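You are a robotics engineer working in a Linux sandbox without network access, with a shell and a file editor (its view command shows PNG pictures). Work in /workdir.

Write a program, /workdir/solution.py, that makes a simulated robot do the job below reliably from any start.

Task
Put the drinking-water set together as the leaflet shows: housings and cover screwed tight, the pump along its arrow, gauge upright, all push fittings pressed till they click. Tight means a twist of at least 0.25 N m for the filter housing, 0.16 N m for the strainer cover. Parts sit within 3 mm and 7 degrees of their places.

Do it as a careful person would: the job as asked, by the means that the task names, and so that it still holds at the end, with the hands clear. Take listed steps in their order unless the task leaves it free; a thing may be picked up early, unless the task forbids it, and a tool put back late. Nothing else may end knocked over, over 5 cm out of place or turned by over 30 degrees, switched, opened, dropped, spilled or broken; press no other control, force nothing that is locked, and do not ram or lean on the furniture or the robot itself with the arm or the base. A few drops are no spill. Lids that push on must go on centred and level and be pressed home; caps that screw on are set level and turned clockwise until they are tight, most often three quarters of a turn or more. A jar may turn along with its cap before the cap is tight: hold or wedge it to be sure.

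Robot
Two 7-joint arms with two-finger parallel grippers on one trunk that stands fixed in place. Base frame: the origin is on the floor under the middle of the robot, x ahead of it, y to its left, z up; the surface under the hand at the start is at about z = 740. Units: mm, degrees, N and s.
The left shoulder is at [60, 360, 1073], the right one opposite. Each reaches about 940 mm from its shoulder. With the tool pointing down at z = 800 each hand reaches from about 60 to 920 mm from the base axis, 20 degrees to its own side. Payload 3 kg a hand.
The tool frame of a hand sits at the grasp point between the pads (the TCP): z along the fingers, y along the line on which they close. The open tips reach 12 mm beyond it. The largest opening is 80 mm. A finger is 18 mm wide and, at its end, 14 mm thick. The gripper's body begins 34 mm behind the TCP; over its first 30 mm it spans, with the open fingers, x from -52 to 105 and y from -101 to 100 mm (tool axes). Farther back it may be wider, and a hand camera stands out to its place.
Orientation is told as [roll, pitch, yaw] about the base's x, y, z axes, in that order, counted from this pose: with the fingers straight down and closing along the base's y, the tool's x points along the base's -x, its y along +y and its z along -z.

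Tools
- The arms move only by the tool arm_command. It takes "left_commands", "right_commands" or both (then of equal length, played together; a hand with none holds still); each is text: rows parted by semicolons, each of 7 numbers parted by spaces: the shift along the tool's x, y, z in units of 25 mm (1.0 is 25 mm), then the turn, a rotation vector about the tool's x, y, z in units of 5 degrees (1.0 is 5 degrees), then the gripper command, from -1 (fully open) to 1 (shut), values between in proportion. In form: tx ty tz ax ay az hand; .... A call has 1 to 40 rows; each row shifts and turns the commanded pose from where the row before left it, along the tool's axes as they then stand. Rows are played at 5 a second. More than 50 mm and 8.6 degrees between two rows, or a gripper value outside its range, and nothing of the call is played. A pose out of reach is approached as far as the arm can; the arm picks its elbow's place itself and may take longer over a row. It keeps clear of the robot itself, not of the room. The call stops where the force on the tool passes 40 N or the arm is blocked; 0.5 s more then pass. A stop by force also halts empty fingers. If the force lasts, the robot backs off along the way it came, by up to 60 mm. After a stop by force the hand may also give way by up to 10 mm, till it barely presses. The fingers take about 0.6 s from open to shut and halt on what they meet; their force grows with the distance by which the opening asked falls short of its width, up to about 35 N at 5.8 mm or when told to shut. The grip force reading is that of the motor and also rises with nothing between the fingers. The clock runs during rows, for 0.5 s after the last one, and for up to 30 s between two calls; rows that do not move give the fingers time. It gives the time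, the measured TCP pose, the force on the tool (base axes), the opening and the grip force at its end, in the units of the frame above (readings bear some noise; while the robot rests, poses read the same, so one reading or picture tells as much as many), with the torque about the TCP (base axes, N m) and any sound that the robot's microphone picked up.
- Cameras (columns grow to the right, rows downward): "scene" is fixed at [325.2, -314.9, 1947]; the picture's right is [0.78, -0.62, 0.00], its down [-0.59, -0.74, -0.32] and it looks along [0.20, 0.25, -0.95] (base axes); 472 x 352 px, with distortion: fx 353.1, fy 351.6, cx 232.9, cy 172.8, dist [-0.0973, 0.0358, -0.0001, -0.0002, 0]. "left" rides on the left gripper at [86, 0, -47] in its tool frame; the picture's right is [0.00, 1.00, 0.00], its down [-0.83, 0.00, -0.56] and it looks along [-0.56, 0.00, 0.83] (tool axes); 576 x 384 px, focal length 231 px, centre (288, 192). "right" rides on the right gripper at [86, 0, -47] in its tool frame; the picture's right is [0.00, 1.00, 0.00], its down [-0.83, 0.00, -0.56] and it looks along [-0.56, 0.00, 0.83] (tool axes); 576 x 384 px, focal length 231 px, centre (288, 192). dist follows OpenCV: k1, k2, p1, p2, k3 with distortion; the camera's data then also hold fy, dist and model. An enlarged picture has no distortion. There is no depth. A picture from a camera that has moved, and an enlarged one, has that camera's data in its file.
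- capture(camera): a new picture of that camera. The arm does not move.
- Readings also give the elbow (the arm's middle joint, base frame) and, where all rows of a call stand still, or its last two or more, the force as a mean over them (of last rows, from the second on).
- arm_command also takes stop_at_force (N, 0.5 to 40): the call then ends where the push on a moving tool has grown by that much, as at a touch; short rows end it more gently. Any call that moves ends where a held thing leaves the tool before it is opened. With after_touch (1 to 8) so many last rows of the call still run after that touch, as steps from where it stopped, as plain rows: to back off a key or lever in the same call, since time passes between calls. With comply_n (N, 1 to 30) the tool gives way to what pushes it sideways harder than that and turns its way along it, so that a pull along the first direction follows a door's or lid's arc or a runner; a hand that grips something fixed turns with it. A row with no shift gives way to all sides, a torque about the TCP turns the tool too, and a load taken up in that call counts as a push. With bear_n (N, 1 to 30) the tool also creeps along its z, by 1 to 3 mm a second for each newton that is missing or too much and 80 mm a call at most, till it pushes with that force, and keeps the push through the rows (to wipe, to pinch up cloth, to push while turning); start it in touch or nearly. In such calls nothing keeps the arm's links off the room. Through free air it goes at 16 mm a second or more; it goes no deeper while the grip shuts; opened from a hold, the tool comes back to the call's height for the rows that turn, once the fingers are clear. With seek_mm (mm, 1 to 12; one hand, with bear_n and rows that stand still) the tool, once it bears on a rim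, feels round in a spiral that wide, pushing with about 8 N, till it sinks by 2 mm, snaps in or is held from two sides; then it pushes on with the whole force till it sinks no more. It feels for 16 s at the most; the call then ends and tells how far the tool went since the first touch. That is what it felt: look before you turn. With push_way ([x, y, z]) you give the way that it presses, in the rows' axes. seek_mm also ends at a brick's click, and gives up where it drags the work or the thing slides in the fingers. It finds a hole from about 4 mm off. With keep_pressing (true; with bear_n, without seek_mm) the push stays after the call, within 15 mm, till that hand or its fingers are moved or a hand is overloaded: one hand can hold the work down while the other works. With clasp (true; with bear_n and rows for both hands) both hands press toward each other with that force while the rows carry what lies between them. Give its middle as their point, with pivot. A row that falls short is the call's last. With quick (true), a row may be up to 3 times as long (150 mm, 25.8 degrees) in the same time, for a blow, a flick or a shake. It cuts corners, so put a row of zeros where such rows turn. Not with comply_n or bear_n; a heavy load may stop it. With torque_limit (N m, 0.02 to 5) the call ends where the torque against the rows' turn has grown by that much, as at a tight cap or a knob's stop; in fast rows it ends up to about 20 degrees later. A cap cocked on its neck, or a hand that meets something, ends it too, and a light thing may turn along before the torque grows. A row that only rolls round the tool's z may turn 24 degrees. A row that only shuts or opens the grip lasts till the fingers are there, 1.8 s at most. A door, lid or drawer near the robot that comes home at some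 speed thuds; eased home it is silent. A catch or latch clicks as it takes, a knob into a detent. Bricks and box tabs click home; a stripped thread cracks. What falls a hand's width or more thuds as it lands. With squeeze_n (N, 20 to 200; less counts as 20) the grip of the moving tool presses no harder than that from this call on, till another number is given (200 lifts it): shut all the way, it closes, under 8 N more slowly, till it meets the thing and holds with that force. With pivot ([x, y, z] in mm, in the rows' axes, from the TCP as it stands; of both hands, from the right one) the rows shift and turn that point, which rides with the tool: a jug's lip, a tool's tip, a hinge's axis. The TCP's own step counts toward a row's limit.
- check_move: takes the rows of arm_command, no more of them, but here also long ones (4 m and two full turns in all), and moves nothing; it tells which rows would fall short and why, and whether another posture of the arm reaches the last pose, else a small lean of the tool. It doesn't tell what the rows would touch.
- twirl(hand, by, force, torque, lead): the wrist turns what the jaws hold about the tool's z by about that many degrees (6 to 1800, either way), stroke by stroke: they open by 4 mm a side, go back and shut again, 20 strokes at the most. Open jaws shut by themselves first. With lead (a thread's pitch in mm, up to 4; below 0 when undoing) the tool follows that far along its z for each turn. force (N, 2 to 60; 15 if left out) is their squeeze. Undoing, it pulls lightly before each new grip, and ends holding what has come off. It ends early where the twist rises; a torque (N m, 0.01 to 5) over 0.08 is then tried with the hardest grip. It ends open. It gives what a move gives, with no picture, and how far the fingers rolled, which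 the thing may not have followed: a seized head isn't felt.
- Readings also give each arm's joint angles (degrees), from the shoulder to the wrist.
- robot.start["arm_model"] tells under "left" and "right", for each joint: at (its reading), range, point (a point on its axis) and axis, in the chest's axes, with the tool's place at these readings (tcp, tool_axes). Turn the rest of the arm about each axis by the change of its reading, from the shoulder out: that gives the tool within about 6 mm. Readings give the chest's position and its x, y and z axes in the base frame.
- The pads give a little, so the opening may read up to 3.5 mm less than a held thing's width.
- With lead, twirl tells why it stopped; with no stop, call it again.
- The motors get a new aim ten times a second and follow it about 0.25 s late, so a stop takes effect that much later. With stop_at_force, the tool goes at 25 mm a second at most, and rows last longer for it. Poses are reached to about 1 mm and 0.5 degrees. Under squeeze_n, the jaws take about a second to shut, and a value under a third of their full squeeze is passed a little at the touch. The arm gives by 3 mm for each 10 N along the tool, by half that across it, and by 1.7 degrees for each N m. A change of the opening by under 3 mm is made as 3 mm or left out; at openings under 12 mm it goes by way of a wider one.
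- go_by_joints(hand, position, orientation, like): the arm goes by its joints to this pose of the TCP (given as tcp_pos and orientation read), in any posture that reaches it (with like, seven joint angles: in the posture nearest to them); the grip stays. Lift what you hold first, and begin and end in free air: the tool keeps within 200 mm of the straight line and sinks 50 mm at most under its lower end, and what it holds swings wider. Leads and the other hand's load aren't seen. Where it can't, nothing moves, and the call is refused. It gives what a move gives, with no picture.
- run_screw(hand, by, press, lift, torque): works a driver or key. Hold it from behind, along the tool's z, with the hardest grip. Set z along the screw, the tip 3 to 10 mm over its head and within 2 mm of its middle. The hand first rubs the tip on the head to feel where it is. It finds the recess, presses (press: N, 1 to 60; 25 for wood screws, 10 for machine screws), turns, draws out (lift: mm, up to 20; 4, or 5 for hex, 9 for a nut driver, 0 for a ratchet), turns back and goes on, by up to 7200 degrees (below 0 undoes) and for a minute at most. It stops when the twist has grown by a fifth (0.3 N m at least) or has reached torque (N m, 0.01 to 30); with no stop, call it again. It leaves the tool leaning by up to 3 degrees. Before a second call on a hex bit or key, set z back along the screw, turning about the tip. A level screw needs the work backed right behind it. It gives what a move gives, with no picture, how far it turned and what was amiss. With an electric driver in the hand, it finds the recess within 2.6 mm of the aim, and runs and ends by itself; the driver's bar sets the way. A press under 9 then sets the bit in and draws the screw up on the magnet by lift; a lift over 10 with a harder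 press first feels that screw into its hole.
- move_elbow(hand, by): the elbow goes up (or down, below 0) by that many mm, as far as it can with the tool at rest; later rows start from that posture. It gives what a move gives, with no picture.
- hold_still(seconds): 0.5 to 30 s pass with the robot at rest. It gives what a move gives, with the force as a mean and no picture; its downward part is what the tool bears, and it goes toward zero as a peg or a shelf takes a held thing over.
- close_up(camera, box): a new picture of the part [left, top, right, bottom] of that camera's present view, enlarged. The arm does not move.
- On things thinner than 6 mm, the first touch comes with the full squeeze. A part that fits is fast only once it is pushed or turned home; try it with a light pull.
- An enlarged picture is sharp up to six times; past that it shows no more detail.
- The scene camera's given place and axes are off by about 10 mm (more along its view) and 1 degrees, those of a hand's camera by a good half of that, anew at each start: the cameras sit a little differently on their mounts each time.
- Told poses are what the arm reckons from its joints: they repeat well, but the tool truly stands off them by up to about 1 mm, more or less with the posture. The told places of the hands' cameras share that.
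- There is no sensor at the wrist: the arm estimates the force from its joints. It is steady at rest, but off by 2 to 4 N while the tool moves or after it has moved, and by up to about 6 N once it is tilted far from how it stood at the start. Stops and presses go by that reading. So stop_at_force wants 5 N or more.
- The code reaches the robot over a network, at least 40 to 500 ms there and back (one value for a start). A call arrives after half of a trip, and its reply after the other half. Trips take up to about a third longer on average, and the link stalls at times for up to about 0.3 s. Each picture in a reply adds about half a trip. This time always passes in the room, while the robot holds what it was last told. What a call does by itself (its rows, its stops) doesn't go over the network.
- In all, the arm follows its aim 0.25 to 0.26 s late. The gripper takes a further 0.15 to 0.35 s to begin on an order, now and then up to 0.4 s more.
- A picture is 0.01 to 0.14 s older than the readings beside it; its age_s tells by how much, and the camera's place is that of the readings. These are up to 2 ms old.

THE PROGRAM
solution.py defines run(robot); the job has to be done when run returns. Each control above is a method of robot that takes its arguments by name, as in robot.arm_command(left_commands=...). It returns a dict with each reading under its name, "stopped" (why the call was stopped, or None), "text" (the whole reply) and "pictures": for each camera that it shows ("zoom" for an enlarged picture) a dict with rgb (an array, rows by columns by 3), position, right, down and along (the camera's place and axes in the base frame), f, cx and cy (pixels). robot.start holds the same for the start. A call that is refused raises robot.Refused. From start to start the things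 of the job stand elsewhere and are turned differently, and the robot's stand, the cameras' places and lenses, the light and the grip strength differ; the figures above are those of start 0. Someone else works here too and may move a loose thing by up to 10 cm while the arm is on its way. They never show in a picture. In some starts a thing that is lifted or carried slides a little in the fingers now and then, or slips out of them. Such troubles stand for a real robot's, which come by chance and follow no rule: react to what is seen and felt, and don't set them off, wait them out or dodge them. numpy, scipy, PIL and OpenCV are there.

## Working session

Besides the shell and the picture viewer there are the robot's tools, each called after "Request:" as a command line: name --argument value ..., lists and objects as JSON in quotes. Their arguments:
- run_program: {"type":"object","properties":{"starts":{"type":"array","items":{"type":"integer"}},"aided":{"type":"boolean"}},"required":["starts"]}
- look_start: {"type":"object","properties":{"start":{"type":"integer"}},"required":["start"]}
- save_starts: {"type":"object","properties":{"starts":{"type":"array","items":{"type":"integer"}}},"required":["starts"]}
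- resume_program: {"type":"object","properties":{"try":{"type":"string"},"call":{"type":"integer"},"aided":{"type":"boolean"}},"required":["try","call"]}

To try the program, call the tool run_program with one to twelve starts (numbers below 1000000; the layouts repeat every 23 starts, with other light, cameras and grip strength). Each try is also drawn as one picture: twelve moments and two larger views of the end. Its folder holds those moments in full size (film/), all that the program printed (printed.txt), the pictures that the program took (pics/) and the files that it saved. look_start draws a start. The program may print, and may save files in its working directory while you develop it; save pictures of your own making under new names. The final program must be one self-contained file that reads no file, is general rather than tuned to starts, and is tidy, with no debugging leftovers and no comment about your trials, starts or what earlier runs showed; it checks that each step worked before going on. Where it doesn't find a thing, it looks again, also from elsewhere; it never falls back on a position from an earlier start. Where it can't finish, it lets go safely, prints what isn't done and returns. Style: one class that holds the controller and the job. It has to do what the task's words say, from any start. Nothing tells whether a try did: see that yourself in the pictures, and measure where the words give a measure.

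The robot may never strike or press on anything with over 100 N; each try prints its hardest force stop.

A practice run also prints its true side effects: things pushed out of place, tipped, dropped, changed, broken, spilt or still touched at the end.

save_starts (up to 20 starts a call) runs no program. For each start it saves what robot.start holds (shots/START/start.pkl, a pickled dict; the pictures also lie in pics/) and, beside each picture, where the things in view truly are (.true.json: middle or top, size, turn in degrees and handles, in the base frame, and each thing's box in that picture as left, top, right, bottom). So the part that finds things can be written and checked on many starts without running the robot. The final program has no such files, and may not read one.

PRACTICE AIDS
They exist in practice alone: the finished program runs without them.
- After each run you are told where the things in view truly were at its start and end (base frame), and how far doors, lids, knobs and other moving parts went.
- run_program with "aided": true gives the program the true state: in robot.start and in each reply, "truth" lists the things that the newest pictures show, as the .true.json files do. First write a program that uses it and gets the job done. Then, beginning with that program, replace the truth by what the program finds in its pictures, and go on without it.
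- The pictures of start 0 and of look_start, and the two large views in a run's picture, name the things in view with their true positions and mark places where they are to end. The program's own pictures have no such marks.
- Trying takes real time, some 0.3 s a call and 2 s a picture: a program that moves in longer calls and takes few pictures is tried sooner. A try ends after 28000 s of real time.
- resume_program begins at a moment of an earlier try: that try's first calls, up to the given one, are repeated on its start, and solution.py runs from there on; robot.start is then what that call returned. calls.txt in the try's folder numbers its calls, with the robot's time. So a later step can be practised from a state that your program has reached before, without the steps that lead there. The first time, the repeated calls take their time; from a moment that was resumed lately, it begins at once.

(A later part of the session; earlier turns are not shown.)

```bash
cd /workdir && sed -n 270,325p src/70_job.py; cat src/20_models.py
```

```text
        start = pick_costs(others, thing)
        starting = start.costs + thing.doubts + np.repeat(self.change_costs(), len(start.holds))
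        leg = plan_leg(others + self.built_before(step) * lay, sort, start.holds, starting, self.goal_of(step), lay)
        return leg and Record(**vars(leg), thing=thing, step=step, tool=start.tools[leg.mode], act=self.bring)

    def move_for(self, thing, step, others, lay=False):
        """A carry for a thing, or else a push after which it can be taken."""
        leg = self.leg_for(thing, step, others, lay)
        if leg or np.isfinite(pick_cost(others, thing)):
            return leg
        push = plan_push(others, thing)
        return push and Record(**vars(push), thing=thing, last=False, act=self.shove)

    def next_move(self, things, step, lay=False):
        """The best next move for any of the like things, or one that takes a neighbour out of their way."""
        legs = [self.leg_for(thing, step, self.others(thing), lay) for thing in things]
        if any(legs):
            return min(filter(None, legs), key=lambda leg: leg.cost)
        for thing in things:
            others, places = self.others(thing), np.array([thing.frame[:3, 3], self.goal_of(step)[:3, 3]])
            near = sorted((other for other in others if other.loose), key=lambda other: norm(other.frame[:3, 3] - places).min())[:4]
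            for plan in (self.leg_for, self.move_for):
                for gone in [[]] + [[other] for other in near] + [near]:
                    move = plan(thing, step, [other for other in others if not any(other is one for one in gone)], lay)
                    if move and not gone:
                        return move
                    for other in gone if move else ():
                        aside = self.leg_for(other, last_step(other.sort), self.others(other), lay=True)
                        if aside:
                            return aside
        return None

    # ------------------------------------------------------------ handling

    def approach(self, move, opening):
        """Comes over a thing and checks on it; gives the tool's pose for the move, or None if it has to be planned anew."""
        thing, expected = move.thing, move.thing.frame
        self.use(move.hand)
        self.go(shifted(backed_off(move.tool), 35 * Z), opening)
        if not self.measure(thing):
            self.seek(thing)
            thing.faint = norm(thing.frame[:3, 3] - expected[:3, 3]) < 8
            return None
        tool = thing.frame @ inverse(expected) @ move.tool
        possible = np.isfinite(tool_costs(height_maps(self.others(thing)), tool[None], opening, opening)[list(SIDES).index(self.hand), 0])
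        return tool if is_near(expected, thing.frame, *((5, 7) if possible else (1.2, 1.5))) else None

    def shove(self, push):
        tool = self.approach(push, push.opening)
        if tool is not None:
            tool = pose(np.append(tool[:2, 3], push.tool[2, 3]), push.tool[:3, :3])
            self.line(shifted(tool, 60 * Z))
            self.line(tool, 5, stop_at_force=10)
            if self.tool()[2, 3] < tool[2, 3] + 3:
                way = push.end[:3, 3] - push.tool[:3, 3]
                self.line(shifted(self.tool(), way), 4, stop_at_force=14)
# ---------------------------------------------------------------- the set

TABLE = 740.0
PLATE_TOP = TABLE + 23
BACK, FRONT = 42.0, -45.0
HEADS = [(BACK, 88.0), (BACK, 0.0), (BACK, -88.0)]
STRAINER, GAUGE_SOCKET, INLET, OUTLET = (FRONT, 137.0), (FRONT, -140.0), (BACK, 152.0), (BACK, -152.0)
RISERS = [(FRONT, 83.0), (FRONT, -83.0)]


def arrow(x, half, neck, barb, shaft, height):
    """A red arrow that points along -y."""
    side = [(x + barb, -neck), (x + shaft, -neck), (x + shaft, half)]
    return patch("red", [(x, -half)] + side + [(2 * x - u, v) for u, v in side[::-1]], height)


def plate_shape():
    """The base plate: origin in the middle of its top, x away from the robot."""
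    solids = [block("white", (-84.5, 84.5), (-179.3, 179.3), (-23, 0))]
    marks = []
    for at in HEADS:
        solids += [rod("white", 21, 0, 21, at), rod("white", 5, 21, 36, at, rims=()),
                   rod("white", 5, 36, 39, at, taper=3, rims=(1,))]
    solids += [rod("white", 13.9, 0, 12.6, STRAINER), rod("white", 8, 12.6, 24, STRAINER, rims=()),
               rod("white", 8, 24, 27, STRAINER, taper=6.2, rims=(1,))]
    for at, height in ((INLET, 20), (OUTLET, 20), (GAUGE_SOCKET, 20), (RISERS[0], 50), (RISERS[1], 50)):
        solids.append(rod("grey", 8.8, 0, height, at))
        marks.append(spot("black", 4.8, (*at, height)))
    for side in (-1, 1):
        solids += [block("grey", sorted((FRONT + side * 23, FRONT + side * 26)), (-47, 47), (0, 8)),
                   block("grey", (FRONT - 23, FRONT + 23), sorted((side * 44, side * 47)), (0, 8))]
    return shape(solids, marks, 3.0)


def tube_shape(colour, radius, bore, height, side=None, hole="black"):
    solids = [rod(side or colour, radius, 0, height)]
    marks = [spot(colour, radius, (0, 0, height)), spot(colour, radius, (0, 0, 0), -1)] if side else []
    return shape(solids, marks + [spot(hole, bore, (0, 0, height)), spot(hole, bore, (0, 0, 0), -1)])


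def cup_shape(radius, bore, height):
    return shape([rod("clear", radius, 0, height - 2.3), rod("clear", radius, height - 2.3, height, taper=radius - 3.6, rims=(1,)),
                  rod("clear", bore, 0, height - 4.9)], clear=True)


def stem(at=(0, 0)):
    return [rod("white", 3.3, 0, 2.2, at, taper=4.6), rod("white", 4.6, 2.2, 14, at, rims=(1,))]


def pump_shape():
    solids = [block("black", (-22, 22), (-43, 43), (0, 4)), block("black", (-17.5, 17.5), (10, 42), (4, 30)),
              rod("grey", 13, -40, 10, (0, 19.5), axis=1), block("black", (-11, 11), (-40, 40), (29, 36))]
    solids += [rod("grey", 9, 36, 50, (0, y)) for y in (-28, 28)]
    marks = [spot("black", 4.9, (0, y, 50)) for y in (-28, 28)]
    marks += [patch("white", [(-9.3, -17.3), (9.3, -17.3), (9.3, 17.3), (-9.3, 17.3)], 36), arrow(0, 15.4, 1.8, 8.1, 2.5, 36)]
    return shape(solids, marks)


def link_shape():
    solids = [rod("blue", 5, -13.4, 13.4, (0, 30), axis=1, rims=())]
    for side in (-1, 1):
        at = (0, side * 27.5)
        solids += stem(at) + [rod("white", 8, 14, 36.7, at), rod("white", 8, 36.7, 39, at, taper=5.5, rims=(1,)),
                              rod("white", 7.5, *sorted((side * 13.4, side * 27.5)), (0, 30), axis=1, rims=(int(side < 0),))]
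    return shape(solids, spacing=1.5)


def tail_shape(colour):
    barbs = [rod(colour, 5.5, z, z + 5, taper=4.4) for z in (32, 37, 42)]
    return shape(stem() + [rod(colour, 9, 14, 28), rod(colour, 4.4, 28, 32, rims=(0,))] + barbs, spacing=1.0)


def gauge_shape():
    solids = stem() + [rod("grey", 7, 14, 22.5), rod("black", 19, 22.5, 37.5), rod("black", 19, 37.5, 39, taper=17.1, rims=())]
    label = patch("blue", [(-15.2, -4.8), (-10.2, -4.8), (-10.2, 4.8), (-15.2, 4.8)], 39)
    needle = patch("black", [(0.4, 0.4), (-0.4, -0.4), (-11.2, 10.6), (-10.6, 11.2)], 39)
    return shape(solids, [spot("white", 17.1, (0, 0, 39)), spot("black", 2, (0, 0, 39)), label, needle], 1.2)


PLATE = plate_shape()
UPRIGHT, LYING, OVERTURNED = np.eye(3), turn(90 * Y), turn(180 * Y)


def grasps(width, opening, ways, offset=0.0, turns=(0,), roll=0, cost=0.0, ease=10, at=(0, 0, 0)):
    """Tool poses in a part's frame. ways: leans from the part's axis, each with the TCP's height on that axis.

    From leans of 35 degrees on, the TCP stands off the axis, so that the fingertips clear the table when the part lies.
    """
    return [Record(frame=pose(at, turn(spin * Z)) @ pose((-offset * (lean > 35), 0, height), turn(-lean * Y) @ DOWN @ turn((flip + roll) * Z)),
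                   width=width, opening=opening, release=min(width + ease, opening), cost=cost)
            for lean, height in ways for spin in turns for flip in (0, 180)]


def kind(name, model, rests, spins=1, level=TABLE, solids=None, holds=(), lays=1, squeeze=200, presses=()):
    """A sort of thing.

    rests: the ways it can lie, the usual one first; lays: how many of them it may be put down in;
    spins: how often it repeats about its z; level: what it is expected on; holds: its grasps;
    presses: the points by which it is pressed home; plain: the share of its edges that has to show for it to count as seen.
    """
    return Record(name=name, shape=model, rests=rests, spins=spins, level=level, solids=solids or model.solids,
                  holds=holds, lays=lays, squeeze=squeeze, presses=presses, plain=0.22 if model.clear else 0.3)


ROUND = 24
BASE = kind("base plate", PLATE, [UPRIGHT])
LEAFLET = kind("leaflet", shape([block("paper", (0, 1), (-211, 211), (0, 302))], spacing=6), [turn(30 * Y)],
               solids=[block("paper", (-2, 150), (-216, 216), (-2, 306))])
BOARD = kind("board", shape([block("wood", (-48.5, 48.5), (-101.5, 101.5), (0, 17))], spacing=4), [UPRIGHT], 2)
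RACK = kind("rack", shape([block("wood", (-123, 123), ys, (0, 8)) for ys in ((-15, -9), (9, 15))], spacing=4), [UPRIGHT], 2)
RING = kind("seal ring", tube_shape("red", 29, 22.8, 5, hole="grey"), [UPRIGHT], ROUND, TABLE + 8,
            holds=grasps(42, 70, [(0, 6.2), (15, 8), (30, 9), (44, 9)], ease=24) + grasps(42, 70, [(0, 13.6), (15, 15.5)], cost=6, ease=24))
CARTRIDGES = [kind(colour + " cartridge", tube_shape(colour, 17, 5.56, 70, side), [UPRIGHT, LYING], ROUND, squeeze=20,
                   holds=grasps(34, 54, [(0, 55), (15, 55), (30, 55), (45, 54), (58, 52), (90, 35)])
                   + grasps(34, 43, [(0, 60), (20, 62), (45, 60), (90, 35), (125, 16)], 4, cost=2))
              for colour, side in (("white", "pale"), ("black", None), ("orange", None))]
HOUSING = kind("filter housing", cup_shape(27.5, 23, 105), [LYING, UPRIGHT, OVERTURNED], ROUND, lays=2,
               holds=grasps(55, 78, [(0, 88), (20, 88), (42, 86), (55, 84), (90, 52)])
               + grasps(55, 66, [(42, 86), (65, 80), (90, 52), (90, 25), (90, 80), (115, 25), (138, 19)], 6, cost=2))
MESH = kind("strainer mesh", tube_shape("black", 11.4, 8.8, 34), [UPRIGHT, LYING], ROUND, squeeze=20,
            holds=grasps(23, 44, [(0, 27), (15, 28), (30, 29), (45, 26), (90, 17)], 5.5)
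            + grasps(23, 31, [(0, 36), (20, 37), (45, 31), (90, 17), (130, 10)], 5.5, cost=2))
COVER = kind("strainer cover", cup_shape(20, 15, 56), [LYING, UPRIGHT, OVERTURNED], ROUND, lays=2,
             holds=grasps(40, 62, [(0, 46), (20, 44), (42, 42), (55, 40), (90, 28)])
             + grasps(40, 50, [(42, 42), (65, 36), (90, 28), (115, 20), (138, 14)], 6, cost=2) + grasps(56, 70, [(90, 28)], 13, roll=90, cost=3))
PUMP = kind("pump", pump_shape(), [UPRIGHT, turn(99 * Y), turn(-99 * Y)], presses=[(0, 0, 36)],
            holds=grasps(74, 80, [(0, 49.5)]) + grasps(74, 80, [(15, 51), (30, 52), (48, 52)], 7, (0, 180), cost=0.5)
            + grasps(22, 48, [(0, 42), (15, 43), (30, 44)], turns=(90, -90), cost=2)
            + grasps(18, 40, [(48, 52)], 6, range(0, 181, 30), cost=5, at=(0, -28, 0))
            + grasps(18, 40, [(48, 52)], 6, range(180, 361, 30), cost=5, at=(0, 28, 0)))
LINK = kind("link pipe", link_shape(), [LYING, UPRIGHT, OVERTURNED], 2, presses=[(0, 0, 35), (0, 27.5, 39), (0, -27.5, 39)],
            holds=grasps(71, 80, [(0, 30), (40, 28), (48, 28), (56, 28), (72, 27), (108, 24), (130, 23)], 9) + grasps(71, 80, [(90, 26)], 6)
            + grasps(12, 28, [(90, 30)], 6, roll=90, cost=2) + grasps(12, 28, [(90, 30)], 10, turns=(-35, -18, 18, 35), roll=90, cost=3))
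TAILS = [kind(colour + " hose tail", tail_shape(colour), [LYING, UPRIGHT, OVERTURNED], ROUND, presses=[(0, 0, 47)],
              holds=grasps(18, 40, [(0, 30), (40, 25), (48, 25), (56, 25), (72, 23), (108, 20), (130, 19)], 8) + grasps(18, 40, [(90, 21)], 5)
              + grasps(18, 26, [(45, 25), (90, 21), (130, 19)], 8, cost=2) + grasps(47, 60, [(90, 23.5)], 9, roll=90, cost=3))
         for colour in ("blue", "green")]
GAUGE = kind("gauge", gauge_shape(), [UPRIGHT, OVERTURNED, LYING, turn(55 * Y)], presses=[(0, 0, 39)],
             holds=grasps(38, 58, [(0, 33)], turns=range(0, 180, 15)) + grasps(38, 58, [(18, 34), (34, 35), (50, 35)], turns=range(0, 360, 20), cost=0.3)
             + grasps(38, 58, [(90, 30), (140, 28)], cost=2))


def fitting(sort, at, seat, entry, finish=None, torque=0.0, release=None):
    """A step of the leaflet. Heights of the part's foot over the plate: at home, at first contact, where it is let go and where it lands."""
    release = seat if release is None else release
    return Record(sort=sort, at=at, seat=seat, entry=entry, finish=finish, torque=torque, release=release,
                  landing={"screw": release, "press": release - 1}.get(finish, seat))


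STEPS = ([fitting(RING, HEADS[i], 0, 39, "tuck", release=16) for i in (2, 0, 1)]
         + [fitting(sort, at, 21, 39) for sort, at in zip(CARTRIDGES, HEADS)]
         + [fitting(HOUSING, at, 6, 91, "screw", 0.5, release=15) for at in HEADS]
         + [fitting(MESH, STRAINER, 15, 27), fitting(COVER, STRAINER, 1, 49, "screw", 0.35, release=10), fitting(PUMP, (FRONT, 0), 1, 8, "press", release=2)]
         + [fitting(LINK, (FRONT, y), 37, 52, "press", release=41) for y in (55.5, -55.5)]
         + [fitting(sort, at, 6, 20, "press", release=10) for sort, at in zip(TAILS + [GAUGE], (INLET, OUTLET, GAUGE_SOCKET))])
STEPS = [Record(**vars(step), number=number) for number, step in enumerate(STEPS)]
THREAD_PITCH, RING_SQUASHED = 3.0, 35.5


def last_step(sort):
    return [step for step in STEPS if step.sort is sort][-1]


def finger_solids(opening, margin=0.0):
    """The two fingers in the tool's frame."""
    return [block("hand", (-width - margin, width + margin), sorted((side * (opening / 2 + inner - margin), side * (opening / 2 + outer + margin))),
                  (back - margin, front + margin))
            for side in (-1, 1) for width, inner, outer, back, front in ((9, 0, 14, -8, 12), (10, 2, 21, -22, -8), (11, 7, 27, -36, -22))]
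```

```bash
cd /workdir && cat src/00_head.py src/10_geom.py src/30_fit.py
```

```text
"""Puts the drinking-water set together as its leaflet shows.

Parts are found and measured by fitting their shapes to the hand cameras' pictures. A small planner
picks grasps, and regrasps on the table, that the arms reach without touching anything else.
Units are mm, degrees and N; poses are 4 x 4 matrices in the base frame.
"""
from itertools import islice
from types import SimpleNamespace as Record

import cv2
import numpy as np
from scipy.optimize import least_squares
from scipy.spatial.transform import Rotation

# ---------------------------------------------------------------- poses

X, Y, Z = np.eye(3)
DOWN = np.diag([-1.0, 1.0, -1.0])
inverse = np.linalg.inv


def turn(vector):
    """Rotation matrix (or matrices) of a rotation vector in degrees."""
    return Rotation.from_rotvec(np.radians(vector)).as_matrix()


def turn_of(matrix):
    return np.degrees(Rotation.from_matrix(matrix).as_rotvec())


def pose(place=(0, 0, 0), axes=np.eye(3)):
    place, axes = np.asarray(place, float), np.asarray(axes, float)
    result = np.zeros(np.broadcast_shapes(place.shape[:-1], axes.shape[:-2]) + (4, 4))
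    result[..., :3, :3], result[..., :3, 3], result[..., 3, 3] = axes, place, 1
    return result


def carry(frame, points):
    """Points of a frame (or of each of many frames) in the frame's parent."""
    points = np.asarray(points, float)
    place = frame[..., :3, 3] if points.ndim == 1 else frame[..., None, :3, 3]
    return points @ np.swapaxes(frame[..., :3, :3], -1, -2) + place


def shifted(frame, by):
    return pose(frame[..., :3, 3] + by, frame[..., :3, :3])


def nudge(step):
    """The small motion [shift, turn]."""
    return pose(step[:3], turn(step[3:6]))


def norm(vectors):
    return np.linalg.norm(vectors, axis=-1)


def unit(vectors):
    return vectors / np.maximum(norm(vectors), 1e-9)[..., None]


def angle_between(a, b):
    return np.degrees(np.arccos(np.clip(np.sum(unit(a) * unit(b), -1), -1, 1)))


def is_near(a, b, distance, angle):
    """Whether two poses differ by no more than a distance and an angle."""
    return norm(a[:3, 3] - b[:3, 3]) <= distance and norm(turn_of(a[:3, :3].T @ b[:3, :3])) <= angle


def heading(vector):
    return np.degrees(np.arctan2(vector[..., 1], vector[..., 0]))


def wrap(angle):
    return (angle + 180) % 360 - 180


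# ---------------------------------------------------------------- shapes

def rod(colour, radius, start, end, at=(0, 0), axis=2, taper=None, rims=(0, 1)):
    """A cylinder along a main axis; with taper, the radius at its end, a cone."""
    radii = radius, radius if taper is None else taper
    centre = np.insert(np.array(at, float), axis, (start + end) / 2)
    half = np.insert(np.full(2, float(max(radii))), axis, (end - start) / 2)
    ends = [circle(radii[i], np.insert(np.array(at, float), axis, (start, end)[i]), axis) for i in (0, 1)]
    return Record(colour=colour, centre=centre, half=half, axis=axis, radii=radii,
                  rims=[ends[i] for i in rims], corners=np.vstack(ends))


def block(colour, xs, ys, zs):
    low, high = np.array([xs, ys, zs], float).T
    corners = np.where(np.indices((2, 2, 2)).reshape(3, -1).T, high, low)
    return Record(colour=colour, centre=(low + high) / 2, half=(high - low) / 2, axis=None, corners=corners)


def circle(radius, centre, axis=2, count=24):
    angles = np.linspace(0, 2 * np.pi, count, endpoint=False)
    return np.insert(radius * np.c_[np.cos(angles), np.sin(angles)], axis, 0, axis=1) + centre


def spot(colour, radius, centre, facing=1):
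    """A round mark or hole on a level face."""
    return Record(colour=colour, corners=circle(radius, centre), facing=facing, round=True)


def patch(colour, corners, height):
    """A flat mark on an upper face."""
    corners = np.array([(x, y, height) for x, y in corners], float)
    return Record(colour=colour, corners=corners, facing=1, round=False)


def along_line(a, b, spacing):
    count = max(2, int(round(norm(b - a) / spacing)))
    return a + (np.arange(count)[:, None] + 0.5) / count * (b - a), np.tile(unit(b - a), (count, 1))


def along_circle(corners, spacing):
    centre = corners.mean(0)
    u, v = corners[0] - centre, corners[len(corners) // 4] - centre
    angles = np.linspace(0, 2 * np.pi, max(10, int(round(2 * np.pi * norm(u) / spacing))), endpoint=False)[:, None]
    return centre + np.cos(angles) * u + np.sin(angles) * v, unit(np.cos(angles) * v - np.sin(angles) * u)


def shape(solids, marks=(), spacing=2.0, clear=False):
    """A rigid thing of solids and flat marks, with points and tangents along its fixed edges."""
    edges = []
    for solid in solids:
        if solid.axis is None:
            edges += [along_line(solid.corners[i], solid.corners[i | bit], spacing)
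                      for i in range(8) for bit in (1, 2, 4) if not i & bit]
        else:
            edges += [along_circle(rim, spacing) for rim in solid.rims]
    for mark in marks:
        mark.bearer = np.argmin([distance_to([solid], mark.corners).max() for solid in solids])
        if mark.round:
            edges.append(along_circle(mark.corners, spacing))
        else:
            edges += [along_line(a, b, spacing) for a, b in zip(mark.corners, np.roll(mark.corners, 1, 0))]
    hull = np.vstack([solid.corners for solid in solids])
    low, high = hull.min(0), hull.max(0)
    return Record(solids=solids, marks=marks, spacing=spacing, clear=clear, hull=hull,
                  middle=(low + high) / 2, reach=norm(hull - (low + high) / 2).max(),
                  points=np.vstack([e[0] for e in edges]), tangents=np.vstack([e[1] for e in edges]))


def crossing(solid, starts, rays, shrink=0.0):
    """How far along each ray it enters a solid and how far it leaves it; it misses where the first is greater."""
    starts, rays, half = starts - solid.centre, rays + 1e-7, np.maximum(solid.half - shrink, 0.05)
    a, b = (-half - starts) / rays, (half - starts) / rays
    enter, leave = np.minimum(a, b).max(-1), np.maximum(a, b).min(-1)
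    if solid.axis is not None:
        s, d = np.delete(starts, solid.axis, -1), np.delete(rays, solid.axis, -1)
        square = (d * d).sum(-1)
        nearest = -(s * d).sum(-1) / square
        room = (min(solid.radii) - shrink) ** 2 - ((s + nearest[..., None] * d) ** 2).sum(-1)
        span = np.sign(room) * np.sqrt(np.abs(room) / square)
        enter, leave = np.maximum(enter, nearest - span), np.minimum(leave, nearest + span)
    return enter, leave


def hidden(solids, points, eye):
    """Which points have one of the solids between themselves and the eye."""
    result = np.zeros(len(points), bool)
    for solid in solids:
        enter, leave = crossing(solid, points, eye - points, 0.3)
        result |= np.maximum(enter, 0) < np.minimum(leave, 1)
    return result


def outline(model, eye):
    """Points and tangents of a shape's edges and of its round solids' flanks as seen from the eye."""
    points, tangents = [model.points], [model.tangents]
    for solid in model.solids:
        if solid.axis is None or solid.half[solid.axis] < 0.9:
            continue
        axis = np.eye(3)[solid.axis]
        toward = (eye - solid.centre) * (1 - axis)
        cosine = np.mean(solid.radii) / max(norm(toward), 1e-6)
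        if cosine < 0.9:
            for side in (-1, 1):
                out = cosine * unit(toward) + side * np.sqrt(1 - cosine ** 2) * np.cross(axis, unit(toward))
                line = along_line(solid.centre - axis * solid.half + solid.radii[0] * out,
                                  solid.centre + axis * solid.half + solid.radii[1] * out, model.spacing)
                points.append(line[0])
                tangents.append(line[1])
    return np.vstack(points), np.vstack(tangents)


def distance_to(solids, points):
    """Signed distance of points from the nearest of the solids."""
    result = np.full(points.shape[:-1], np.inf)
    for solid in solids:
        offset = np.abs(points - solid.centre)
        if solid.axis is None:
            excess = offset - solid.half
        else:
            u, v = (i for i in range(3) if i != solid.axis)
            excess = np.stack([np.hypot(offset[..., u], offset[..., v]) - max(solid.radii),
                               offset[..., solid.axis] - solid.half[solid.axis]], -1)
        result = np.minimum(result, norm(np.maximum(excess, 0)) + np.minimum(excess.max(-1), 0))
    return result


# ---------------------------------------------------------------- fitting shapes to edges

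TONES = np.array([[0.30, 0.59, 0.11], [0.9, -0.75, -0.15], [-0.3, -0.6, 0.9]], np.float32)


def make_view(picture, mount):
    """A picture with its camera's pose, corrected by the mount's error."""
    axes = np.array([picture["right"], picture["down"], picture["along"]]).T
    told = pose(picture["position"], Rotation.from_matrix(axes).as_matrix())
    rgb = np.asarray(picture["rgb"], np.float32)
    return Record(told=told, camera=told @ mount, f=picture["f"], centre=np.array([picture["cx"], picture["cy"]]) - 0.5,
                  rgb=rgb, tones=cv2.GaussianBlur(rgb @ TONES.T, (0, 0), 0.7), blockers=[])


def pixels(view, points, camera=None):
    camera = view.camera if camera is None else camera
    local = (points - camera[:3, 3]) @ camera[:3, :3]
    return view.centre + view.f * local[..., :2] / np.maximum(local[..., 2:], 1)


def on_level(view, spots, height):
    """Where the rays through pixels meet a level."""
    spots = (np.asarray(spots, float) - view.centre) / view.f
    rays = np.concatenate([spots, np.ones_like(spots[..., :1])], -1) @ view.camera[:3, :3].T
    eye = view.camera[:3, 3]
    return eye + rays * (height - eye[2]) / np.minimum(rays[..., 2:], -1e-3)


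def in_picture(view, spots, border=3):
    return np.all((spots > border) & (spots < np.array(view.rgb.shape[1::-1]) - 1 - border), -1)


def blocked(view, points):
    """Which points lie behind one of the view's blockers (solids and their pose)."""
    result = np.zeros(len(points), bool)
    for solids, frame in view.blockers:
        back = inverse(frame)
        result |= hidden(solids, carry(back, points), carry(back, view.camera[:3, 3]))
    return result


def seen_edges(view, model, frame):
    """The visible edge points of a shape at a pose, with their pixels and normals in the picture."""
    eye = carry(inverse(frame), view.camera[:3, 3])
    points, tangents = outline(model, eye)
    spots = pixels(view, carry(frame, points))
    along = pixels(view, carry(frame, points + 0.1 * tangents)) - spots
    scale = view.f / norm(points - eye)
    keep = in_picture(view, spots) & (norm(along) > 0.03 * scale)
    if not model.clear:
        keep[keep] = ~hidden(model.solids, points[keep], eye)
    keep[keep] = ~blocked(view, carry(frame, points[keep]))
    return Record(points=points[keep], spots=spots[keep], normals=unit(along[keep])[:, ::-1] * (1, -1),
                  scale=view.f / norm(model.middle - eye), keep=keep)


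def find_steps(view, edges, span, contrast):
    """For each edge point the offsets (mm) and weights of the clearest colour steps along its normal."""
    stride = max(0.5, span * edges.scale / 40)
    offsets = np.arange(-span * edges.scale - 3 * stride - 2, span * edges.scale + 3 * stride + 2, stride)
    line = edges.spots[:, None] + offsets[:, None] * edges.normals[:, None]
    profile = 0
    for side in (-2, -1, 0, 1, 2):
        grid = (line + side * max(0.7, stride) * edges.normals[:, None, ::-1] * (1, -1)).astype(np.float32)
        profile = profile + cv2.remap(view.tones, grid, None, cv2.INTER_LINEAR, borderMode=cv2.BORDER_REPLICATE) / 5
    gap = max(1, int(round(1 / stride)))
    slope = norm(profile[:, 2 * gap:] - profile[:, :-2 * gap])
    before, here, after = slope[:, :-2], slope[:, 1:-1], slope[:, 2:]
    peaks = np.where((here > before) & (here >= after), here, 0)
    fine = 0.5 * (before - after) / np.minimum(before - 2 * here + after, -1e-6)
    places = (offsets[gap + 1:-gap - 1] + stride * np.clip(fine, -1, 1)) / edges.scale
    best = np.argsort(-peaks, 1)[:, :5]
    strength = np.take_along_axis(peaks, best, 1) / np.clip(profile[..., :1].mean(1) / 100, 0.45, 1)
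    return np.take_along_axis(places, best, 1), strength ** 2 / (strength ** 2 + contrast ** 2)


def agreement(places, weights, offsets, width):
    return weights * np.exp(-0.5 * ((places - offsets[..., None]) / width) ** 2)


def fit_edges(views, model, arrange, spread, spans=(6, 3, 1.5), contrast=12.0, guesses=300, start=None):
    """Finds the parameters at which a shape's edges lie on colour steps in all views.

    arrange(parameters, view) gives the shape's pose and the camera's; the parameters are expected
    within their spread of zero. Returns them, their uncertainty and the share of edges that agree.
    """
    spread = np.asarray(spread, float)
    values, random = np.zeros(len(spread)) if start is None else start, np.random.default_rng(0)
    result = Record(values=values, doubt=np.diag(spread ** 2), score=0.0, count=0)
    for stage, span in enumerate(spans):
        rates, places, weights, floor = [], [], [], []
        for view in views:
            frame, camera = arrange(values, view)
            edges = seen_edges(Record(**{**vars(view), "camera": camera}), model, frame)
            if len(edges.points) < 4:
                continue
            columns = []
            for step in np.diag(spread):
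                frame, camera = arrange(values + 1e-3 * step, view)
                moved = pixels(view, carry(frame, edges.points), camera) - edges.spots
                columns.append((moved * edges.normals).sum(1) / edges.scale * 1e3)
            found = find_steps(view, edges, span, contrast)
            rates.append(np.array(columns).T)
            places.append(found[0])
            weights.append(found[1])
            floor.append(np.full(len(edges.points), 0.5 / edges.scale))
        if not rates:
            return result
        rates, places, weights, floor = (np.concatenate(x) for x in (rates, places, weights, floor))
        so_far, change = values / spread, np.zeros(len(spread))
        if stage == 0 and guesses:
            trials = random.normal(size=(guesses, len(spread))) * random.uniform(0, 1.3, (guesses, 1))
            some = slice(None, None, max(1, len(rates) // 400))
            marks = agreement(places[some], weights[some], trials @ rates[some].T, span / 5).max(2).mean(1)
            change = trials[np.argmax(marks - 0.004 * (trials ** 2).sum(1))]
        for width in np.geomspace(span / 4, span / 8, 8):
            width = np.hypot(width, floor)
            likely = agreement(places, weights, rates @ change, width[:, None])
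            share = likely / (likely.sum(1, keepdims=True) + 0.25)
            trust = 0.15 / width ** 2
            matrix = rates.T @ (rates * (trust * share.sum(1))[:, None]) + np.eye(len(spread))
            change = np.linalg.solve(matrix, rates.T @ (trust * (share * places).sum(1)) - so_far)
        values = values + change * spread
        score = agreement(places, weights, rates @ change, np.hypot(0.3, floor)[:, None]).max(1).mean()
        result = Record(values=values, doubt=np.linalg.inv(matrix) * np.outer(spread, spread), score=score, count=len(rates))
    return result


def fit_pose(views, model, frame, spread, axes=None, pivot=None, **options):
    """Fits a shape's pose near a guess; spread is for shifts and turns along the axes, about the pivot."""
    spread = np.maximum(np.asarray(spread, float), 1e-3)
    about = pose(carry(frame, model.middle) if pivot is None else pivot, np.eye(3) if axes is None else axes)
    local = inverse(about) @ frame
    result = fit_edges(views, model, lambda values, view: (about @ nudge(values) @ local, view.camera), spread, **options)
    result.frame = about @ nudge(result.values) @ local
    return result
```

```bash
cd /workdir && cat src/50_arm.py src/60_room.py
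```

```text
# ---------------------------------------------------------------- the arms

SIDES = {"left": -1, "right": 1}
SHOULDERS = {"left": np.array([60.0, 360.0, 1073.0]), "right": np.array([60.0, -360.0, 1073.0])}
UPPER_ARM, FOREARM = np.array([82.5, 0, 316]), np.array([-82.5, 0, 384])
WRIST_OFFSET, HAND_LENGTH, STRETCH = 88.0, 207.0, 717.5
LIMITS = np.array([[-164, -99, -164, 33, -164, -33, -209], [164, 99, 164, 174, 164, 179, 119]], float)
EASY_JOINTS, EASY_RANGE = np.array([0, 15, 0, 105, 0, 65, -45]), np.array([110, 90, 60, 100, 100, 90, 190])


def shoulder_distance(spots):
    """How far spots of the table are from under the nearer shoulder."""
    return np.min([norm(spots - shoulder[:2]) for shoulder in SHOULDERS.values()], 0)


def about(axis, angles):
    """Rotation matrices about y (axis 1) or z (axis 2)."""
    radians = np.radians(angles)
    result = np.zeros(np.shape(angles) + (3, 3))
    a, b = (axis + 1) % 3, (axis + 2) % 3
    result[..., axis, axis] = 1
    result[..., a, a] = result[..., b, b] = np.cos(radians)
    result[..., b, a], result[..., a, b] = np.sin(radians), -np.sin(radians)
    return result


def arm_at(hand, joints):
    """The elbow, the wrist and the tool's pose at given joint readings."""
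    q = np.moveaxis(joints * np.where(np.arange(7) % 2, 1, SIDES[hand]), -1, 0)
    upper = about(2, q[0]) @ about(1, q[1]) @ about(2, q[2])
    lower = upper @ about(1, q[3])
    last = lower @ about(2, q[4]) @ about(1, q[5])
    elbow = SHOULDERS[hand] + upper @ UPPER_ARM
    wrist = elbow + lower @ FOREARM
    return Record(elbow=elbow, wrist=wrist, tool=pose(wrist + last @ (-WRIST_OFFSET, 0, HAND_LENGTH), last @ about(2, q[6])))


def reach_left(tools):
    """For each hand and tool pose, how much farther the arm could stretch."""
    shoulders = np.array([carry(inverse(tools), shoulder) for shoulder in SHOULDERS.values()])
    return STRETCH - np.hypot(norm(shoulders[..., :2]) - WRIST_OFFSET, shoulders[..., 2] + HAND_LENGTH)


def posture(hand, tools, like=None):
    """For each tool pose the easiest joint readings, or those nearest to others, and their strain (inf: out of reach)."""
    tools = np.reshape(tools, (-1, 1, 4, 4))
    seventh = np.arange(LIMITS[0, 6] + 8, LIMITS[1, 6] - 5, 5.0)
    last = tools[..., :3, :3] @ about(2, -SIDES[hand] * seventh)
    back = SHOULDERS[hand] - tools[..., :3, 3] + last @ (-WRIST_OFFSET, 0, HAND_LENGTH)
    x, y, z = np.moveaxis((back[..., None] * last).sum(-2), -1, 0)
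    cosine = (norm(back) ** 2 - norm(UPPER_ARM) ** 2 - norm(FOREARM) ** 2) / (2 * norm(UPPER_ARM) * norm(FOREARM))
    fourth = np.degrees(np.arccos(np.clip(cosine, -1, 1))) + angle_between(UPPER_ARM, FOREARM)
    u, _, w = np.moveaxis(-FOREARM - about(1, -fourth) @ UPPER_ARM, -1, 0)
    swing = np.degrees(np.arcsin(np.clip(-y / u, -1, 1)))
    options = []
    for fifth in (swing, wrap(180 - swing)):
        sixth = wrap(np.degrees(np.arctan2(u * np.cos(np.radians(fifth)), w) - np.arctan2(x, z)) - 70) + 70
        upper = last @ about(1, -sixth) @ about(2, -fifth) @ about(1, -fourth)
        first, third = heading(upper[..., 2]), heading(upper[..., 2, :] * (-1, 1, 1))
        flip = np.abs(first) + np.abs(third) > 180
        second = np.degrees(np.arccos(np.clip(upper[..., 2, 2], -1, 1))) * (1 - 2 * flip)
        joints = np.stack([SIDES[hand] * wrap(first + 180 * flip), second, SIDES[hand] * wrap(third + 180 * flip), fourth,
                           SIDES[hand] * fifth, sixth, seventh + 0 * x], -1)
        room = np.minimum(joints - LIMITS[0], LIMITS[1] - joints)
        elbow_rise = upper[..., 2, :] @ UPPER_ARM + 0.45 * back[..., 2]
        strain = (((joints - EASY_JOINTS) / EASY_RANGE) ** 2 + 3 * ramp(room, 25, 0) ** 2).sum(-1) + 3 * ramp(elbow_rise, 150, 0) ** 2
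        possible = (np.abs(y) < np.abs(u)) & (room.min(-1) > 2) & (elbow_rise > 0)
        options.append((joints, np.where(possible, strain, np.inf)))
    joints, strain = (np.concatenate(part, 1) for part in zip(*options))
    choice = strain if like is None else 0.2 * strain + (((joints - np.reshape(like, (-1, 1, 7))) / 40) ** 2).sum(-1)
    best = np.arange(len(tools)), choice.argmin(1)
    return Record(joints=joints[best], strain=strain[best])


def rows_through(poses, stride, swing=8.0):
    """The shifts and turns of command rows that lead straight from each pose to the next."""
    rows = []
    for start, end in zip(poses, poses[1:]):
        shift, twist = end[:3, 3] - start[:3, 3], turn_of(start[:3, :3].T @ end[:3, :3])
        count = int(max(1, np.ceil(norm(shift) / stride), np.ceil(norm(twist) / swing)))
        for i in range(count):
            axes = start[:3, :3] @ turn(twist * i / count)
            rows.append([*(axes.T @ shift / count / 25), *(twist / count / 5)])
    return rows


def rows_text(rows):
    return "; ".join(" ".join(f"{value:.4f}" for value in row) for row in rows)


def straight_pieces(places):
    """The ends of the fewest like pieces of a way, none of which bulges or sags much."""
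    for count in (1, 2, 3, 4, 6):
        ends = np.linspace(0, len(places) - 1, count + 1).astype(int)
        pieces = [places[a:b + 1] for a, b in zip(ends, ends[1:])]
        if all(norm(piece - np.linspace(piece[0], piece[-1], len(piece))).max() < 160 and piece[:, 2].min() > piece[[0, -1], 2].min() - 35
               for piece in pieces):
            break
    return ends[1:]


CAMERA_TILT, FOCAL, PICTURE = 34.2, 231.0, np.array([576, 384])
CAMERA = pose((86, 0, -47), turn(-CAMERA_TILT * Y) @ turn(90 * Z))


def looking(point, bearing, slant, distance, above=10.0):
    """The tool pose whose camera sees a point from a bearing and a slant, so many degrees above its middle."""
    axes = turn(bearing * Z) @ turn((CAMERA_TILT - above - slant) * Y) @ DOWN
    eye = np.asarray(point, float) + turn(bearing * Z) @ turn(-slant * Y) @ (distance * Z)
    return pose(eye - axes @ CAMERA[:3, 3], axes)


# ---------------------------------------------------------------- room for the hand

MAP_CORNER, MAP_CELL, MAP_SIZE = np.array([100.0, -900.0]), 2.0, (600, 900)
MARGINS, MARGIN_COSTS = (2, 4, 8, 16), (np.inf, 2.0, 1.0, 0.3)
LEG_COST, LIFT = 5.0, 110.0


def height_maps(things, floor=TABLE, filled=None):
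    """The heights of the things' tops, for each margin once, raised and widened by it.

    Posts and sockets that go into or round the thing filled are left out.
    """
    heights = np.zeros(MAP_SIZE, np.float32)
    for thing in things:
        back = inverse(thing.frame)
        for solid in thing.sort.solids:
            corners = carry(thing.frame, solid.corners)
            top = np.append(corners.mean(0)[:2], corners[:, 2].max())
            if filled and distance_to(filled.sort.solids, carry(inverse(filled.frame), top)) < 0:
                continue
            low, high = np.clip((np.array([corners.min(0), corners.max(0)])[:, :2] - MAP_CORNER) // MAP_CELL + [[0], [2]], 0, MAP_SIZE).astype(int)
            window = heights[low[0]:high[0], low[1]:high[1]]
            cells = MAP_CORNER + MAP_CELL * (low + np.moveaxis(np.indices(window.shape), 0, -1))
            enter, leave = crossing(solid, carry(back, np.insert(cells, 2, top[2], axis=2)), -back[:3, 2])
            window[:] = np.maximum(window, (top[2] - enter) * (enter < leave))
    discs = [cv2.getStructuringElement(cv2.MORPH_ELLIPSE, (int(2 * margin / MAP_CELL) + 1,) * 2) for margin in MARGINS]
    return [np.maximum(cv2.dilate(heights, disc) + margin / 2, floor) for disc, margin in zip(discs, MARGINS)]


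def headroom(maps, points):
    """For each map and each set of points, how far the set stays over the map."""
    cells = np.clip(np.rint((points[..., :2] - MAP_CORNER) / MAP_CELL), 0, np.array(MAP_SIZE) - 1).astype(np.int32)
    index = cells[..., 0] * MAP_SIZE[1] + cells[..., 1]
    return np.array([(points[..., 2] - heights.ravel()[index]).min(-1) for heights in maps])


def band(profile, low, high, spacing, axis=1):
    """Points on the skin of a profile that is drawn out along a main axis."""
    corners = np.array(profile, float)
    rim = np.vstack([np.linspace(a, b, int(np.ceil(norm(b - a) / spacing)), endpoint=False) for a, b in zip(corners, np.roll(corners, 1, 0))])
    return np.vstack([np.insert(rim, axis, at, axis=1) for at in np.linspace(low, high, int(np.ceil((high - low) / spacing)) + 1)])


FINGER = np.vstack([band([(x, z) for x, _, z in solid.corners[[0, 1, 5, 4]]], *solid.corners[[0, 2], 1], 7) for solid in finger_solids(0)[3:]])
PALM = np.vstack([band([(-20, -34), (20, -34), (20, -55), (-20, -55)], -102, 102, 11),
                  band([(-22, -70), (22, -70), (25, -118), (-25, -118)], -102, 102, 17),
                  band([(46, 12), (23, 104), (-23, 104), (-46, 12), (-43, -20), (-24, -41), (0, -47), (24, -41), (43, -20)], -160, -104, 14, axis=2),
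                  band([(-52, -45), (-20, -45), (-20, -85), (-52, -85)], -17, 17, 12),
                  band([(100, -52), (112, -71), (93, -85), (20, -102), (20, -90), (76, -66)], -17, 17, 12),
                  *(circle(49, (0, 0, z), count=12) for z in (-180, -205, -230, -260, -290))])
BOWL = np.vstack([circle(np.cos(dip), (0, 0, -np.sin(dip)), count=count) for dip, count in ((0, 12), (0.7, 10), (1.3, 4))])


def hand_points(tools, *openings):
    """Points on the hand at tool poses, with the fingers at each of the openings."""
    fingers = [carry(tools, FINGER * (1, side, 1)) + side * np.reshape(opening, (-1, 1, 1)) / 2 * tools[:, None, :3, 1]
               for opening in openings for side in (-1, 1)]
    return np.concatenate([carry(tools, PALM)] + fingers, 1)


def wrist_points(arm):
    """Points on the lower side of the wrist and the forearm."""
    forearm = arm.elbow - arm.wrist
    return np.concatenate([(arm.wrist + share * forearm)[:, None] + radius * BOWL for share, radius in ((0, 85), (0.3, 75), (0.6, 75))], 1)


def backed_off(tools, distance=35.0):
    """Tool poses drawn back as steeply as the fingers can slide off what is between them."""
    return shifted(tools, distance * unit(Z - tools[..., 2:3, 1] * tools[..., :3, 1]))


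def awkwardness(tools):
    """What speaks against tool poses that lean far or have the camera below the fingers."""
    tilts = angle_between(tools[:, :3, 2], -Z)
    return (tilts / 75) ** 2 + 6 * ramp(tilts, 50, 80) + np.maximum(-tools[:, 2, 0], 0)


def tool_costs(maps, tools, widths, openings):
    """For each hand and tool pose how awkward it is to come down there; inf where it can't be done."""
    widths, openings = (np.broadcast_to(values, len(tools)) for values in (widths, openings))
    costs = np.where(reach_left(tools) > 0, awkwardness(tools), np.inf)
    for part in batches(np.isfinite(costs).any(0)):
        touching = headroom(maps, hand_points(tools[part], widths[part], openings[part])) < 1
        costs[:, part] += np.where(touching.T, MARGIN_COSTS, 0).max(1)
    for part in batches(np.isfinite(costs).any(0) & (np.abs(tools[:, 2, 1]) > 0.1)):
        costs[:, part] += np.where(headroom(maps[:1], hand_points(backed_off(tools[part]), openings[part]))[0] < 1, np.inf, 0)
    for cost, hand in zip(costs, SIDES):
        for lift in (0, LIFT):
            for part in batches(np.isfinite(cost)):
                stance = posture(hand, shifted(tools[part], lift * Z))
                clear = headroom(maps[-1:], wrist_points(arm_at(hand, stance.joints)))[0] > 0
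                cost[part] += np.where(clear, 0.25 * stance.strain, np.inf)
    return costs


def batches(chosen, size=1000):
    numbers = np.flatnonzero(chosen)
    return [numbers[first:first + size] for first in range(0, len(numbers), size)]


def plan_route(maps, hand, joints, tool, openings, load):
    """Joint readings along the lowest way by the joints to over a tool pose; None if no way is clear.

    The way begins over the tool's present place. load: the points of a held thing in the tool's frame.
    """
    start = arm_at(hand, joints).tool
    levels = np.arange(min(start[2, 3], tool[2, 3]), 1150, 20.0)
    ends = [posture(hand, shifted(end, np.maximum(levels - end[2, 3], 0)[:, None] * Z), like)
            for end, like in ((start, joints), (tool, posture(hand, tool).joints))]
    for level, first, last, strain in zip(levels, ends[0].joints, ends[1].joints, ends[0].strain + ends[1].strain):
        path = np.linspace(joints if level <= start[2, 3] else first, last, 37)
        arm = arm_at(hand, path)
        points = np.concatenate([hand_points(arm.tool, *openings), wrist_points(arm), carry(arm.tool, load)], 1)
        if np.isfinite(strain) and headroom(maps[-1:], points).min() > 12:
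            return path
    return None


# ---------------------------------------------------------------- planning

def misgivings(tools, failed):
    """What speaks against tool poses that are like some that have failed."""
    probes = [(0, 50, 0), (0, -50, 0), (0, 0, -100)]
    return sum(4 * ramp(norm(carry(tools, probes) - carry(tool, probes)).max(-1), 30, 8) for tool in failed)


def hold_costs(maps, sort, holds, frames, steepest, letting_go=False, failed=()):
    """For a thing at each of the poses and each mode (a hand and a hold): the cost and the tool's pose.

    steepest: how far the line on which the jaws close may slope.
    """
    spins = pose(axes=about(2, np.arange(sort.spins) * 360 / sort.spins))
    tools = frames[:, None, None] @ spins @ np.array([hold.frame for hold in holds])[:, None]
    slopes = np.abs(tools[..., 2, 1])
    usable = (slopes < steepest) & (tools[..., 2, 2] < -0.2)
    widths, openings, extras = np.array([(hold.release - 9, hold.release, hold.cost) if letting_go else (hold.width, hold.opening, hold.cost)
                                         for hold in holds]).T[:, np.nonzero(usable)[1]]
    costs = np.full((len(SIDES),) + usable.shape, np.inf)
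    costs[:, usable] = tool_costs(maps, tools[usable], widths, openings) + extras / 2 + 6 * slopes[usable] + misgivings(tools[usable], failed)
    tools = np.take_along_axis(tools[None], costs.argmin(-1)[..., None, None, None], 3)[:, :, :, 0]
    return Record(costs=np.hstack(costs.min(-1)), tools=np.concatenate(tools, 1))


def body_points(thing):
    """Points a little inside a resting thing's skin."""
    model = thing.sort.shape
    points = carry(thing.frame, np.vstack([outline(model, 1e4 * axis)[0] for axis in (X, Y)]))
    return points - 4 * unit((points - carry(thing.frame, model.middle)) * (1, 1, 0)) + 3 * Z


def odd_pick(maps, thing, lengthwise):
    """The best grasp of a lying round thing among all places, leans and rolls, also askew, so that the closing jaws turn it."""
    own, skin = height_maps([thing], floor=0)[:1], carry(inverse(thing.frame), body_points(thing))
    body, random = max(thing.sort.solids, key=lambda solid: (solid.half[0], solid.half[2])), np.random.default_rng(0)
    if lengthwise:
        width, radius = 2 * thing.sort.shape.middle[2], thing.sort.solids[0].radii[0]
        ranges = [(width / 2,) * 2, (90, 90), (-radius - 8, radius + 8), (-15, 15)]
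    else:
        width, radius, room = 2 * body.half[0], 0, body.half[2] - 0.3 * body.half.min()
        ranges = [(body.centre[2] - room, body.centre[2] + room), (25, 155), (0, 0), (-30, 30)]
    low, high = np.array(ranges + [heading(-thing.frame[2]) + (-32, 32) * np.ones(2), (0, 11), (-6, 6), (width + 7, min(width + 24, 80)), (-1, 1)]).T
    trials = random.uniform(low, high, (5000, len(low)))
    for share in (0.15, 0.1, 0.06, 0.04, 0.02, 0.01, 0):
        height, lean, sideways, skew, spin, offset, aside, opening, flip = trials.T
        frames = pose(axes=about(2, spin)) @ pose(np.c_[-offset, sideways, height], about(1, -lean) @ DOWN @ about(2, 180 * (flip > 0) + 90 * lengthwise))
        tools = thing.frame @ frames
        tools = pose(tools[:, :3, 3] + aside[:, None] * tools[:, :3, 1] * (1, 1, 0), about(2, skew) @ tools[:, :3, :3])
        points = hand_points(tools, opening, width)
        gaps = [headroom(maps[:1], points)[0] - 2, headroom(own, hand_points(tools, opening))[0] - 1,
                headroom(maps[:1], carry(tools @ inverse(frames), skin))[0], reach_left(tools).max(0) - 3]
        bite = np.minimum(12 * np.sin(np.radians(lean)) + 9 * np.abs(np.cos(np.radians(lean))) - offset, 9 - np.abs(sideways)) + radius
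        flaws = 5 * ramp(bite, 9, 1) ** 2 + np.abs(skew) / 10 + np.abs(aside) / 6 + np.abs(height - body.centre[2]) / 40 + 6 * np.abs(tools[:, 2, 1])
        flaws += misgivings(tools, thing.failed)
        marks = flaws + awkwardness(tools) + 2 * (headroom(maps[1:2], points)[0] < 1) + 3 * np.sqrt(np.maximum(-np.array(gaps), 0)).sum(0)
        best = np.argsort(marks)[:150]
        trials = np.vstack([trials[best], np.clip(random.normal(np.repeat(trials[best], 9, 0), share * (high - low)), low, high)])
    costs = tool_costs(maps, tools[best], width, opening[best]) + np.where(np.min(gaps, 0) > -0.5, 1 + flaws, np.inf)[best]
    number = costs.min(0).argmin()
    opening = opening[best[number]]
    return Record(hold=Record(frame=frames[best[number]], width=width, opening=opening, release=min(width + 10, opening), cost=4.0),
                  costs=costs[:, number], tool=tools[best[number]])


def pick_costs(others, thing, thorough=True):
    """The holds for taking a thing and, for each mode, the cost and the tool's pose."""
    sort, maps = thing.sort, height_maps(others)
    usual = hold_costs(maps, sort, sort.holds, thing.frame[None], 0.55, failed=thing.failed)
    odd = Record(hold=sort.holds[0], costs=np.inf, tool=np.eye(4))
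    if thorough and usual.costs.min() > 3.5 and sort.spins == ROUND and abs(thing.frame[2, 2]) < 0.3:
        ways = (False, True)[:1 + (sort.shape.middle[2] < 36)]
        odd = min((odd_pick(maps, thing, lengthwise) for lengthwise in ways), key=lambda pick: pick.costs.min())
    ends = len(sort.holds) * np.array([1, 2])
    return Record(holds=sort.holds + [odd.hold], costs=np.insert(usual.costs[0], ends, odd.costs), tools=np.insert(usual.tools[0], ends, odd.tool, 0))


def pick_cost(others, thing, thorough=True):
    return pick_costs(others, thing, thorough).costs.min()


def lay_poses(maps, sort, count=12):
    """Poses in which a thing may be put down on the roomiest spots of the table."""
    room = cv2.distanceTransform(np.uint8(maps[0] <= TABLE), cv2.DIST_L2, 5)[::5, ::5] * MAP_CELL
    grid = MAP_CORNER + 5 * MAP_CELL * np.moveaxis(np.indices(room.shape), 0, -1)
    near = (grid[..., 0] > 380) & (shoulder_distance(grid) < 700) & (np.abs(grid[..., 1]) < 480)
    appeal = np.where(near & (room > min(sort.shape.reach, 45) + 22), np.minimum(room, 100) - 0.2 * norm(grid - (520, 0)), -np.inf)
    frames = []
    while count and np.isfinite(appeal.max()):
        cell = np.unravel_index(appeal.argmax(), appeal.shape)
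        for rest in sort.rests[:sort.lays]:
            repeats = sort.spins if abs(rest[2, 2]) > 0.99 else 1
            frames += [resting(sort.shape, turn(yaw * Z) @ rest, grid[cell], TABLE) for yaw in np.arange(0, 360 / repeats, 30)]
        appeal[norm(grid - grid[cell]) < 80] = -np.inf
        count -= 1
    return np.array(frames).reshape(-1, 4, 4)


def plan_leg(others, sort, holds, starting, goal, lay=False):
    """The next carry on the cheapest way to the goal; None if there is no way.

    starting: what it costs to begin in each mode. With lay, this carry has to end on the table.
    """
    final = hold_costs(height_maps(others, filled=Record(sort=sort, frame=goal)), sort, holds, goal[None], 0.55, letting_go=True)
    onward, direct = np.full(len(starting), np.inf), final.costs[0] + (np.inf if lay else 0)
    if (starting + direct).min() > starting.min() + LEG_COST:
        maps = height_maps(others)
        spots = lay_poses(maps, sort)
        laid = hold_costs(maps, sort, holds, spots, 0.2)
        for _ in range(3 * bool(len(spots))):
            remaining = (laid.costs + np.minimum(final.costs[0], onward)).min(1) + LEG_COST * (3 if sort is GAUGE else 1)
            onward = (laid.costs + remaining[:, None]).min(0)
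    total = starting + np.minimum(direct, onward)
    mode = total.argmin()
    if not np.isfinite(total[mode]):
        return None
    hold, last = holds[mode % len(holds)], direct[mode] <= onward[mode]
    tool = final.tools[0, mode] if last else laid.tools[(laid.costs[:, mode] + remaining).argmin(), mode]
    return Record(cost=total[mode], mode=mode, hand=list(SIDES)[mode // len(holds)], hold=hold, last=last, target=tool @ inverse(hold.frame))


def pushers(middle, way, top):
    """Tool poses and openings for pushing a thing one way, each at many places along that way."""
    bearings = [heading(middle - shoulder) for shoulder in SHOULDERS.values()]
    bearings = [0, *bearings, *(bearing + wrap(4 * (heading(way) - bearing)) / 4 for bearing in bearings)]
    axes = np.array([turn(bearing * Z) @ turn(-tilt * Y) @ DOWN @ turn(yaw * Z)
                     for bearing in np.unique(np.round(bearings)) for tilt in (0, 12, 22, 30, 38) for yaw in range(0, 360, 90)])
    for opening in (0.0, 80.0):
        lowest = hand_points(pose(axes=axes), opening)[..., 2].min(1)
        for height in (2.5, 0.3 * (top - TABLE), 0.55 * (top - TABLE)):
            places = middle * (1, 1, 0) + (TABLE + height - lowest)[:, None, None] * Z + np.arange(-96, 50, 3.0)[:, None] * way
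            yield from ((tools, opening) for tools in pose(places, axes[:, None]))


def plan_push(others, thing):
    """A straight push with the fingers that leaves a thing where it can be taken; None if there is none."""
    sort, middle, hull = thing.sort, carry(thing.frame, thing.sort.shape.middle), carry(thing.frame, thing.sort.shape.hull)
    maps, own, best = height_maps(others), height_maps([thing], floor=0)[:1], None
    body, distances = body_points(thing), np.arange(10, 220, 10.0)
    for axis in thing.frame[:3, :3].T[np.abs(thing.frame[2, :3]) < 0.5]:
        rolls = sort.spins == ROUND and abs(axis @ thing.frame[:3, 2]) + abs(thing.frame[2, 2]) < 0.5
        for way in unit(np.outer((1, -1), axis * (1, 1, 0))):
            free = np.minimum.accumulate(headroom(maps[:1], body + distances[:, None, None] * way)[0]) > 0
            gains = np.array([pick_cost(others, Record(sort=sort, frame=shifted(thing.frame, distance * way), failed=[]), False) + distance / 30 + 3 * rolls
                              if clear and distance % 20 == 0 else np.inf for distance, clear in zip(distances, free)])
            if not np.isfinite(gains.min()):
                continue
            for tools, opening in pushers(middle, way, hull[:, 2].max()):
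                gaps = headroom(own, hand_points(tools, opening))[0]
                starts = np.flatnonzero((np.minimum(gaps[:-7], gaps[1:-6]) > 0) & (gaps[2:-5] <= 0) & (gaps[7:] < -8))
                for start in tools[starts]:
                    path = shifted(start, np.append(0, distances + 7)[:, None] * way)
                    if headroom(maps[:1], hand_points(path[:1], opening)).min() < 1:
                        continue
                    totals = np.maximum.accumulate(tool_costs(maps, path, opening, opening), 1)[:, 1:] + gains
                    totals += opening / 40 + 10 * np.abs(start[:3, :2].T @ way).min()
                    side, index = np.unravel_index(totals.argmin(), totals.shape)
                    if totals.min() < (best.cost if best else np.inf):
                        best = Record(cost=totals.min(), hand=list(SIDES)[side], opening=opening, tool=start, end=path[index + 1],
                                      target=shifted(thing.frame, distances[index] * way))
    return best
```

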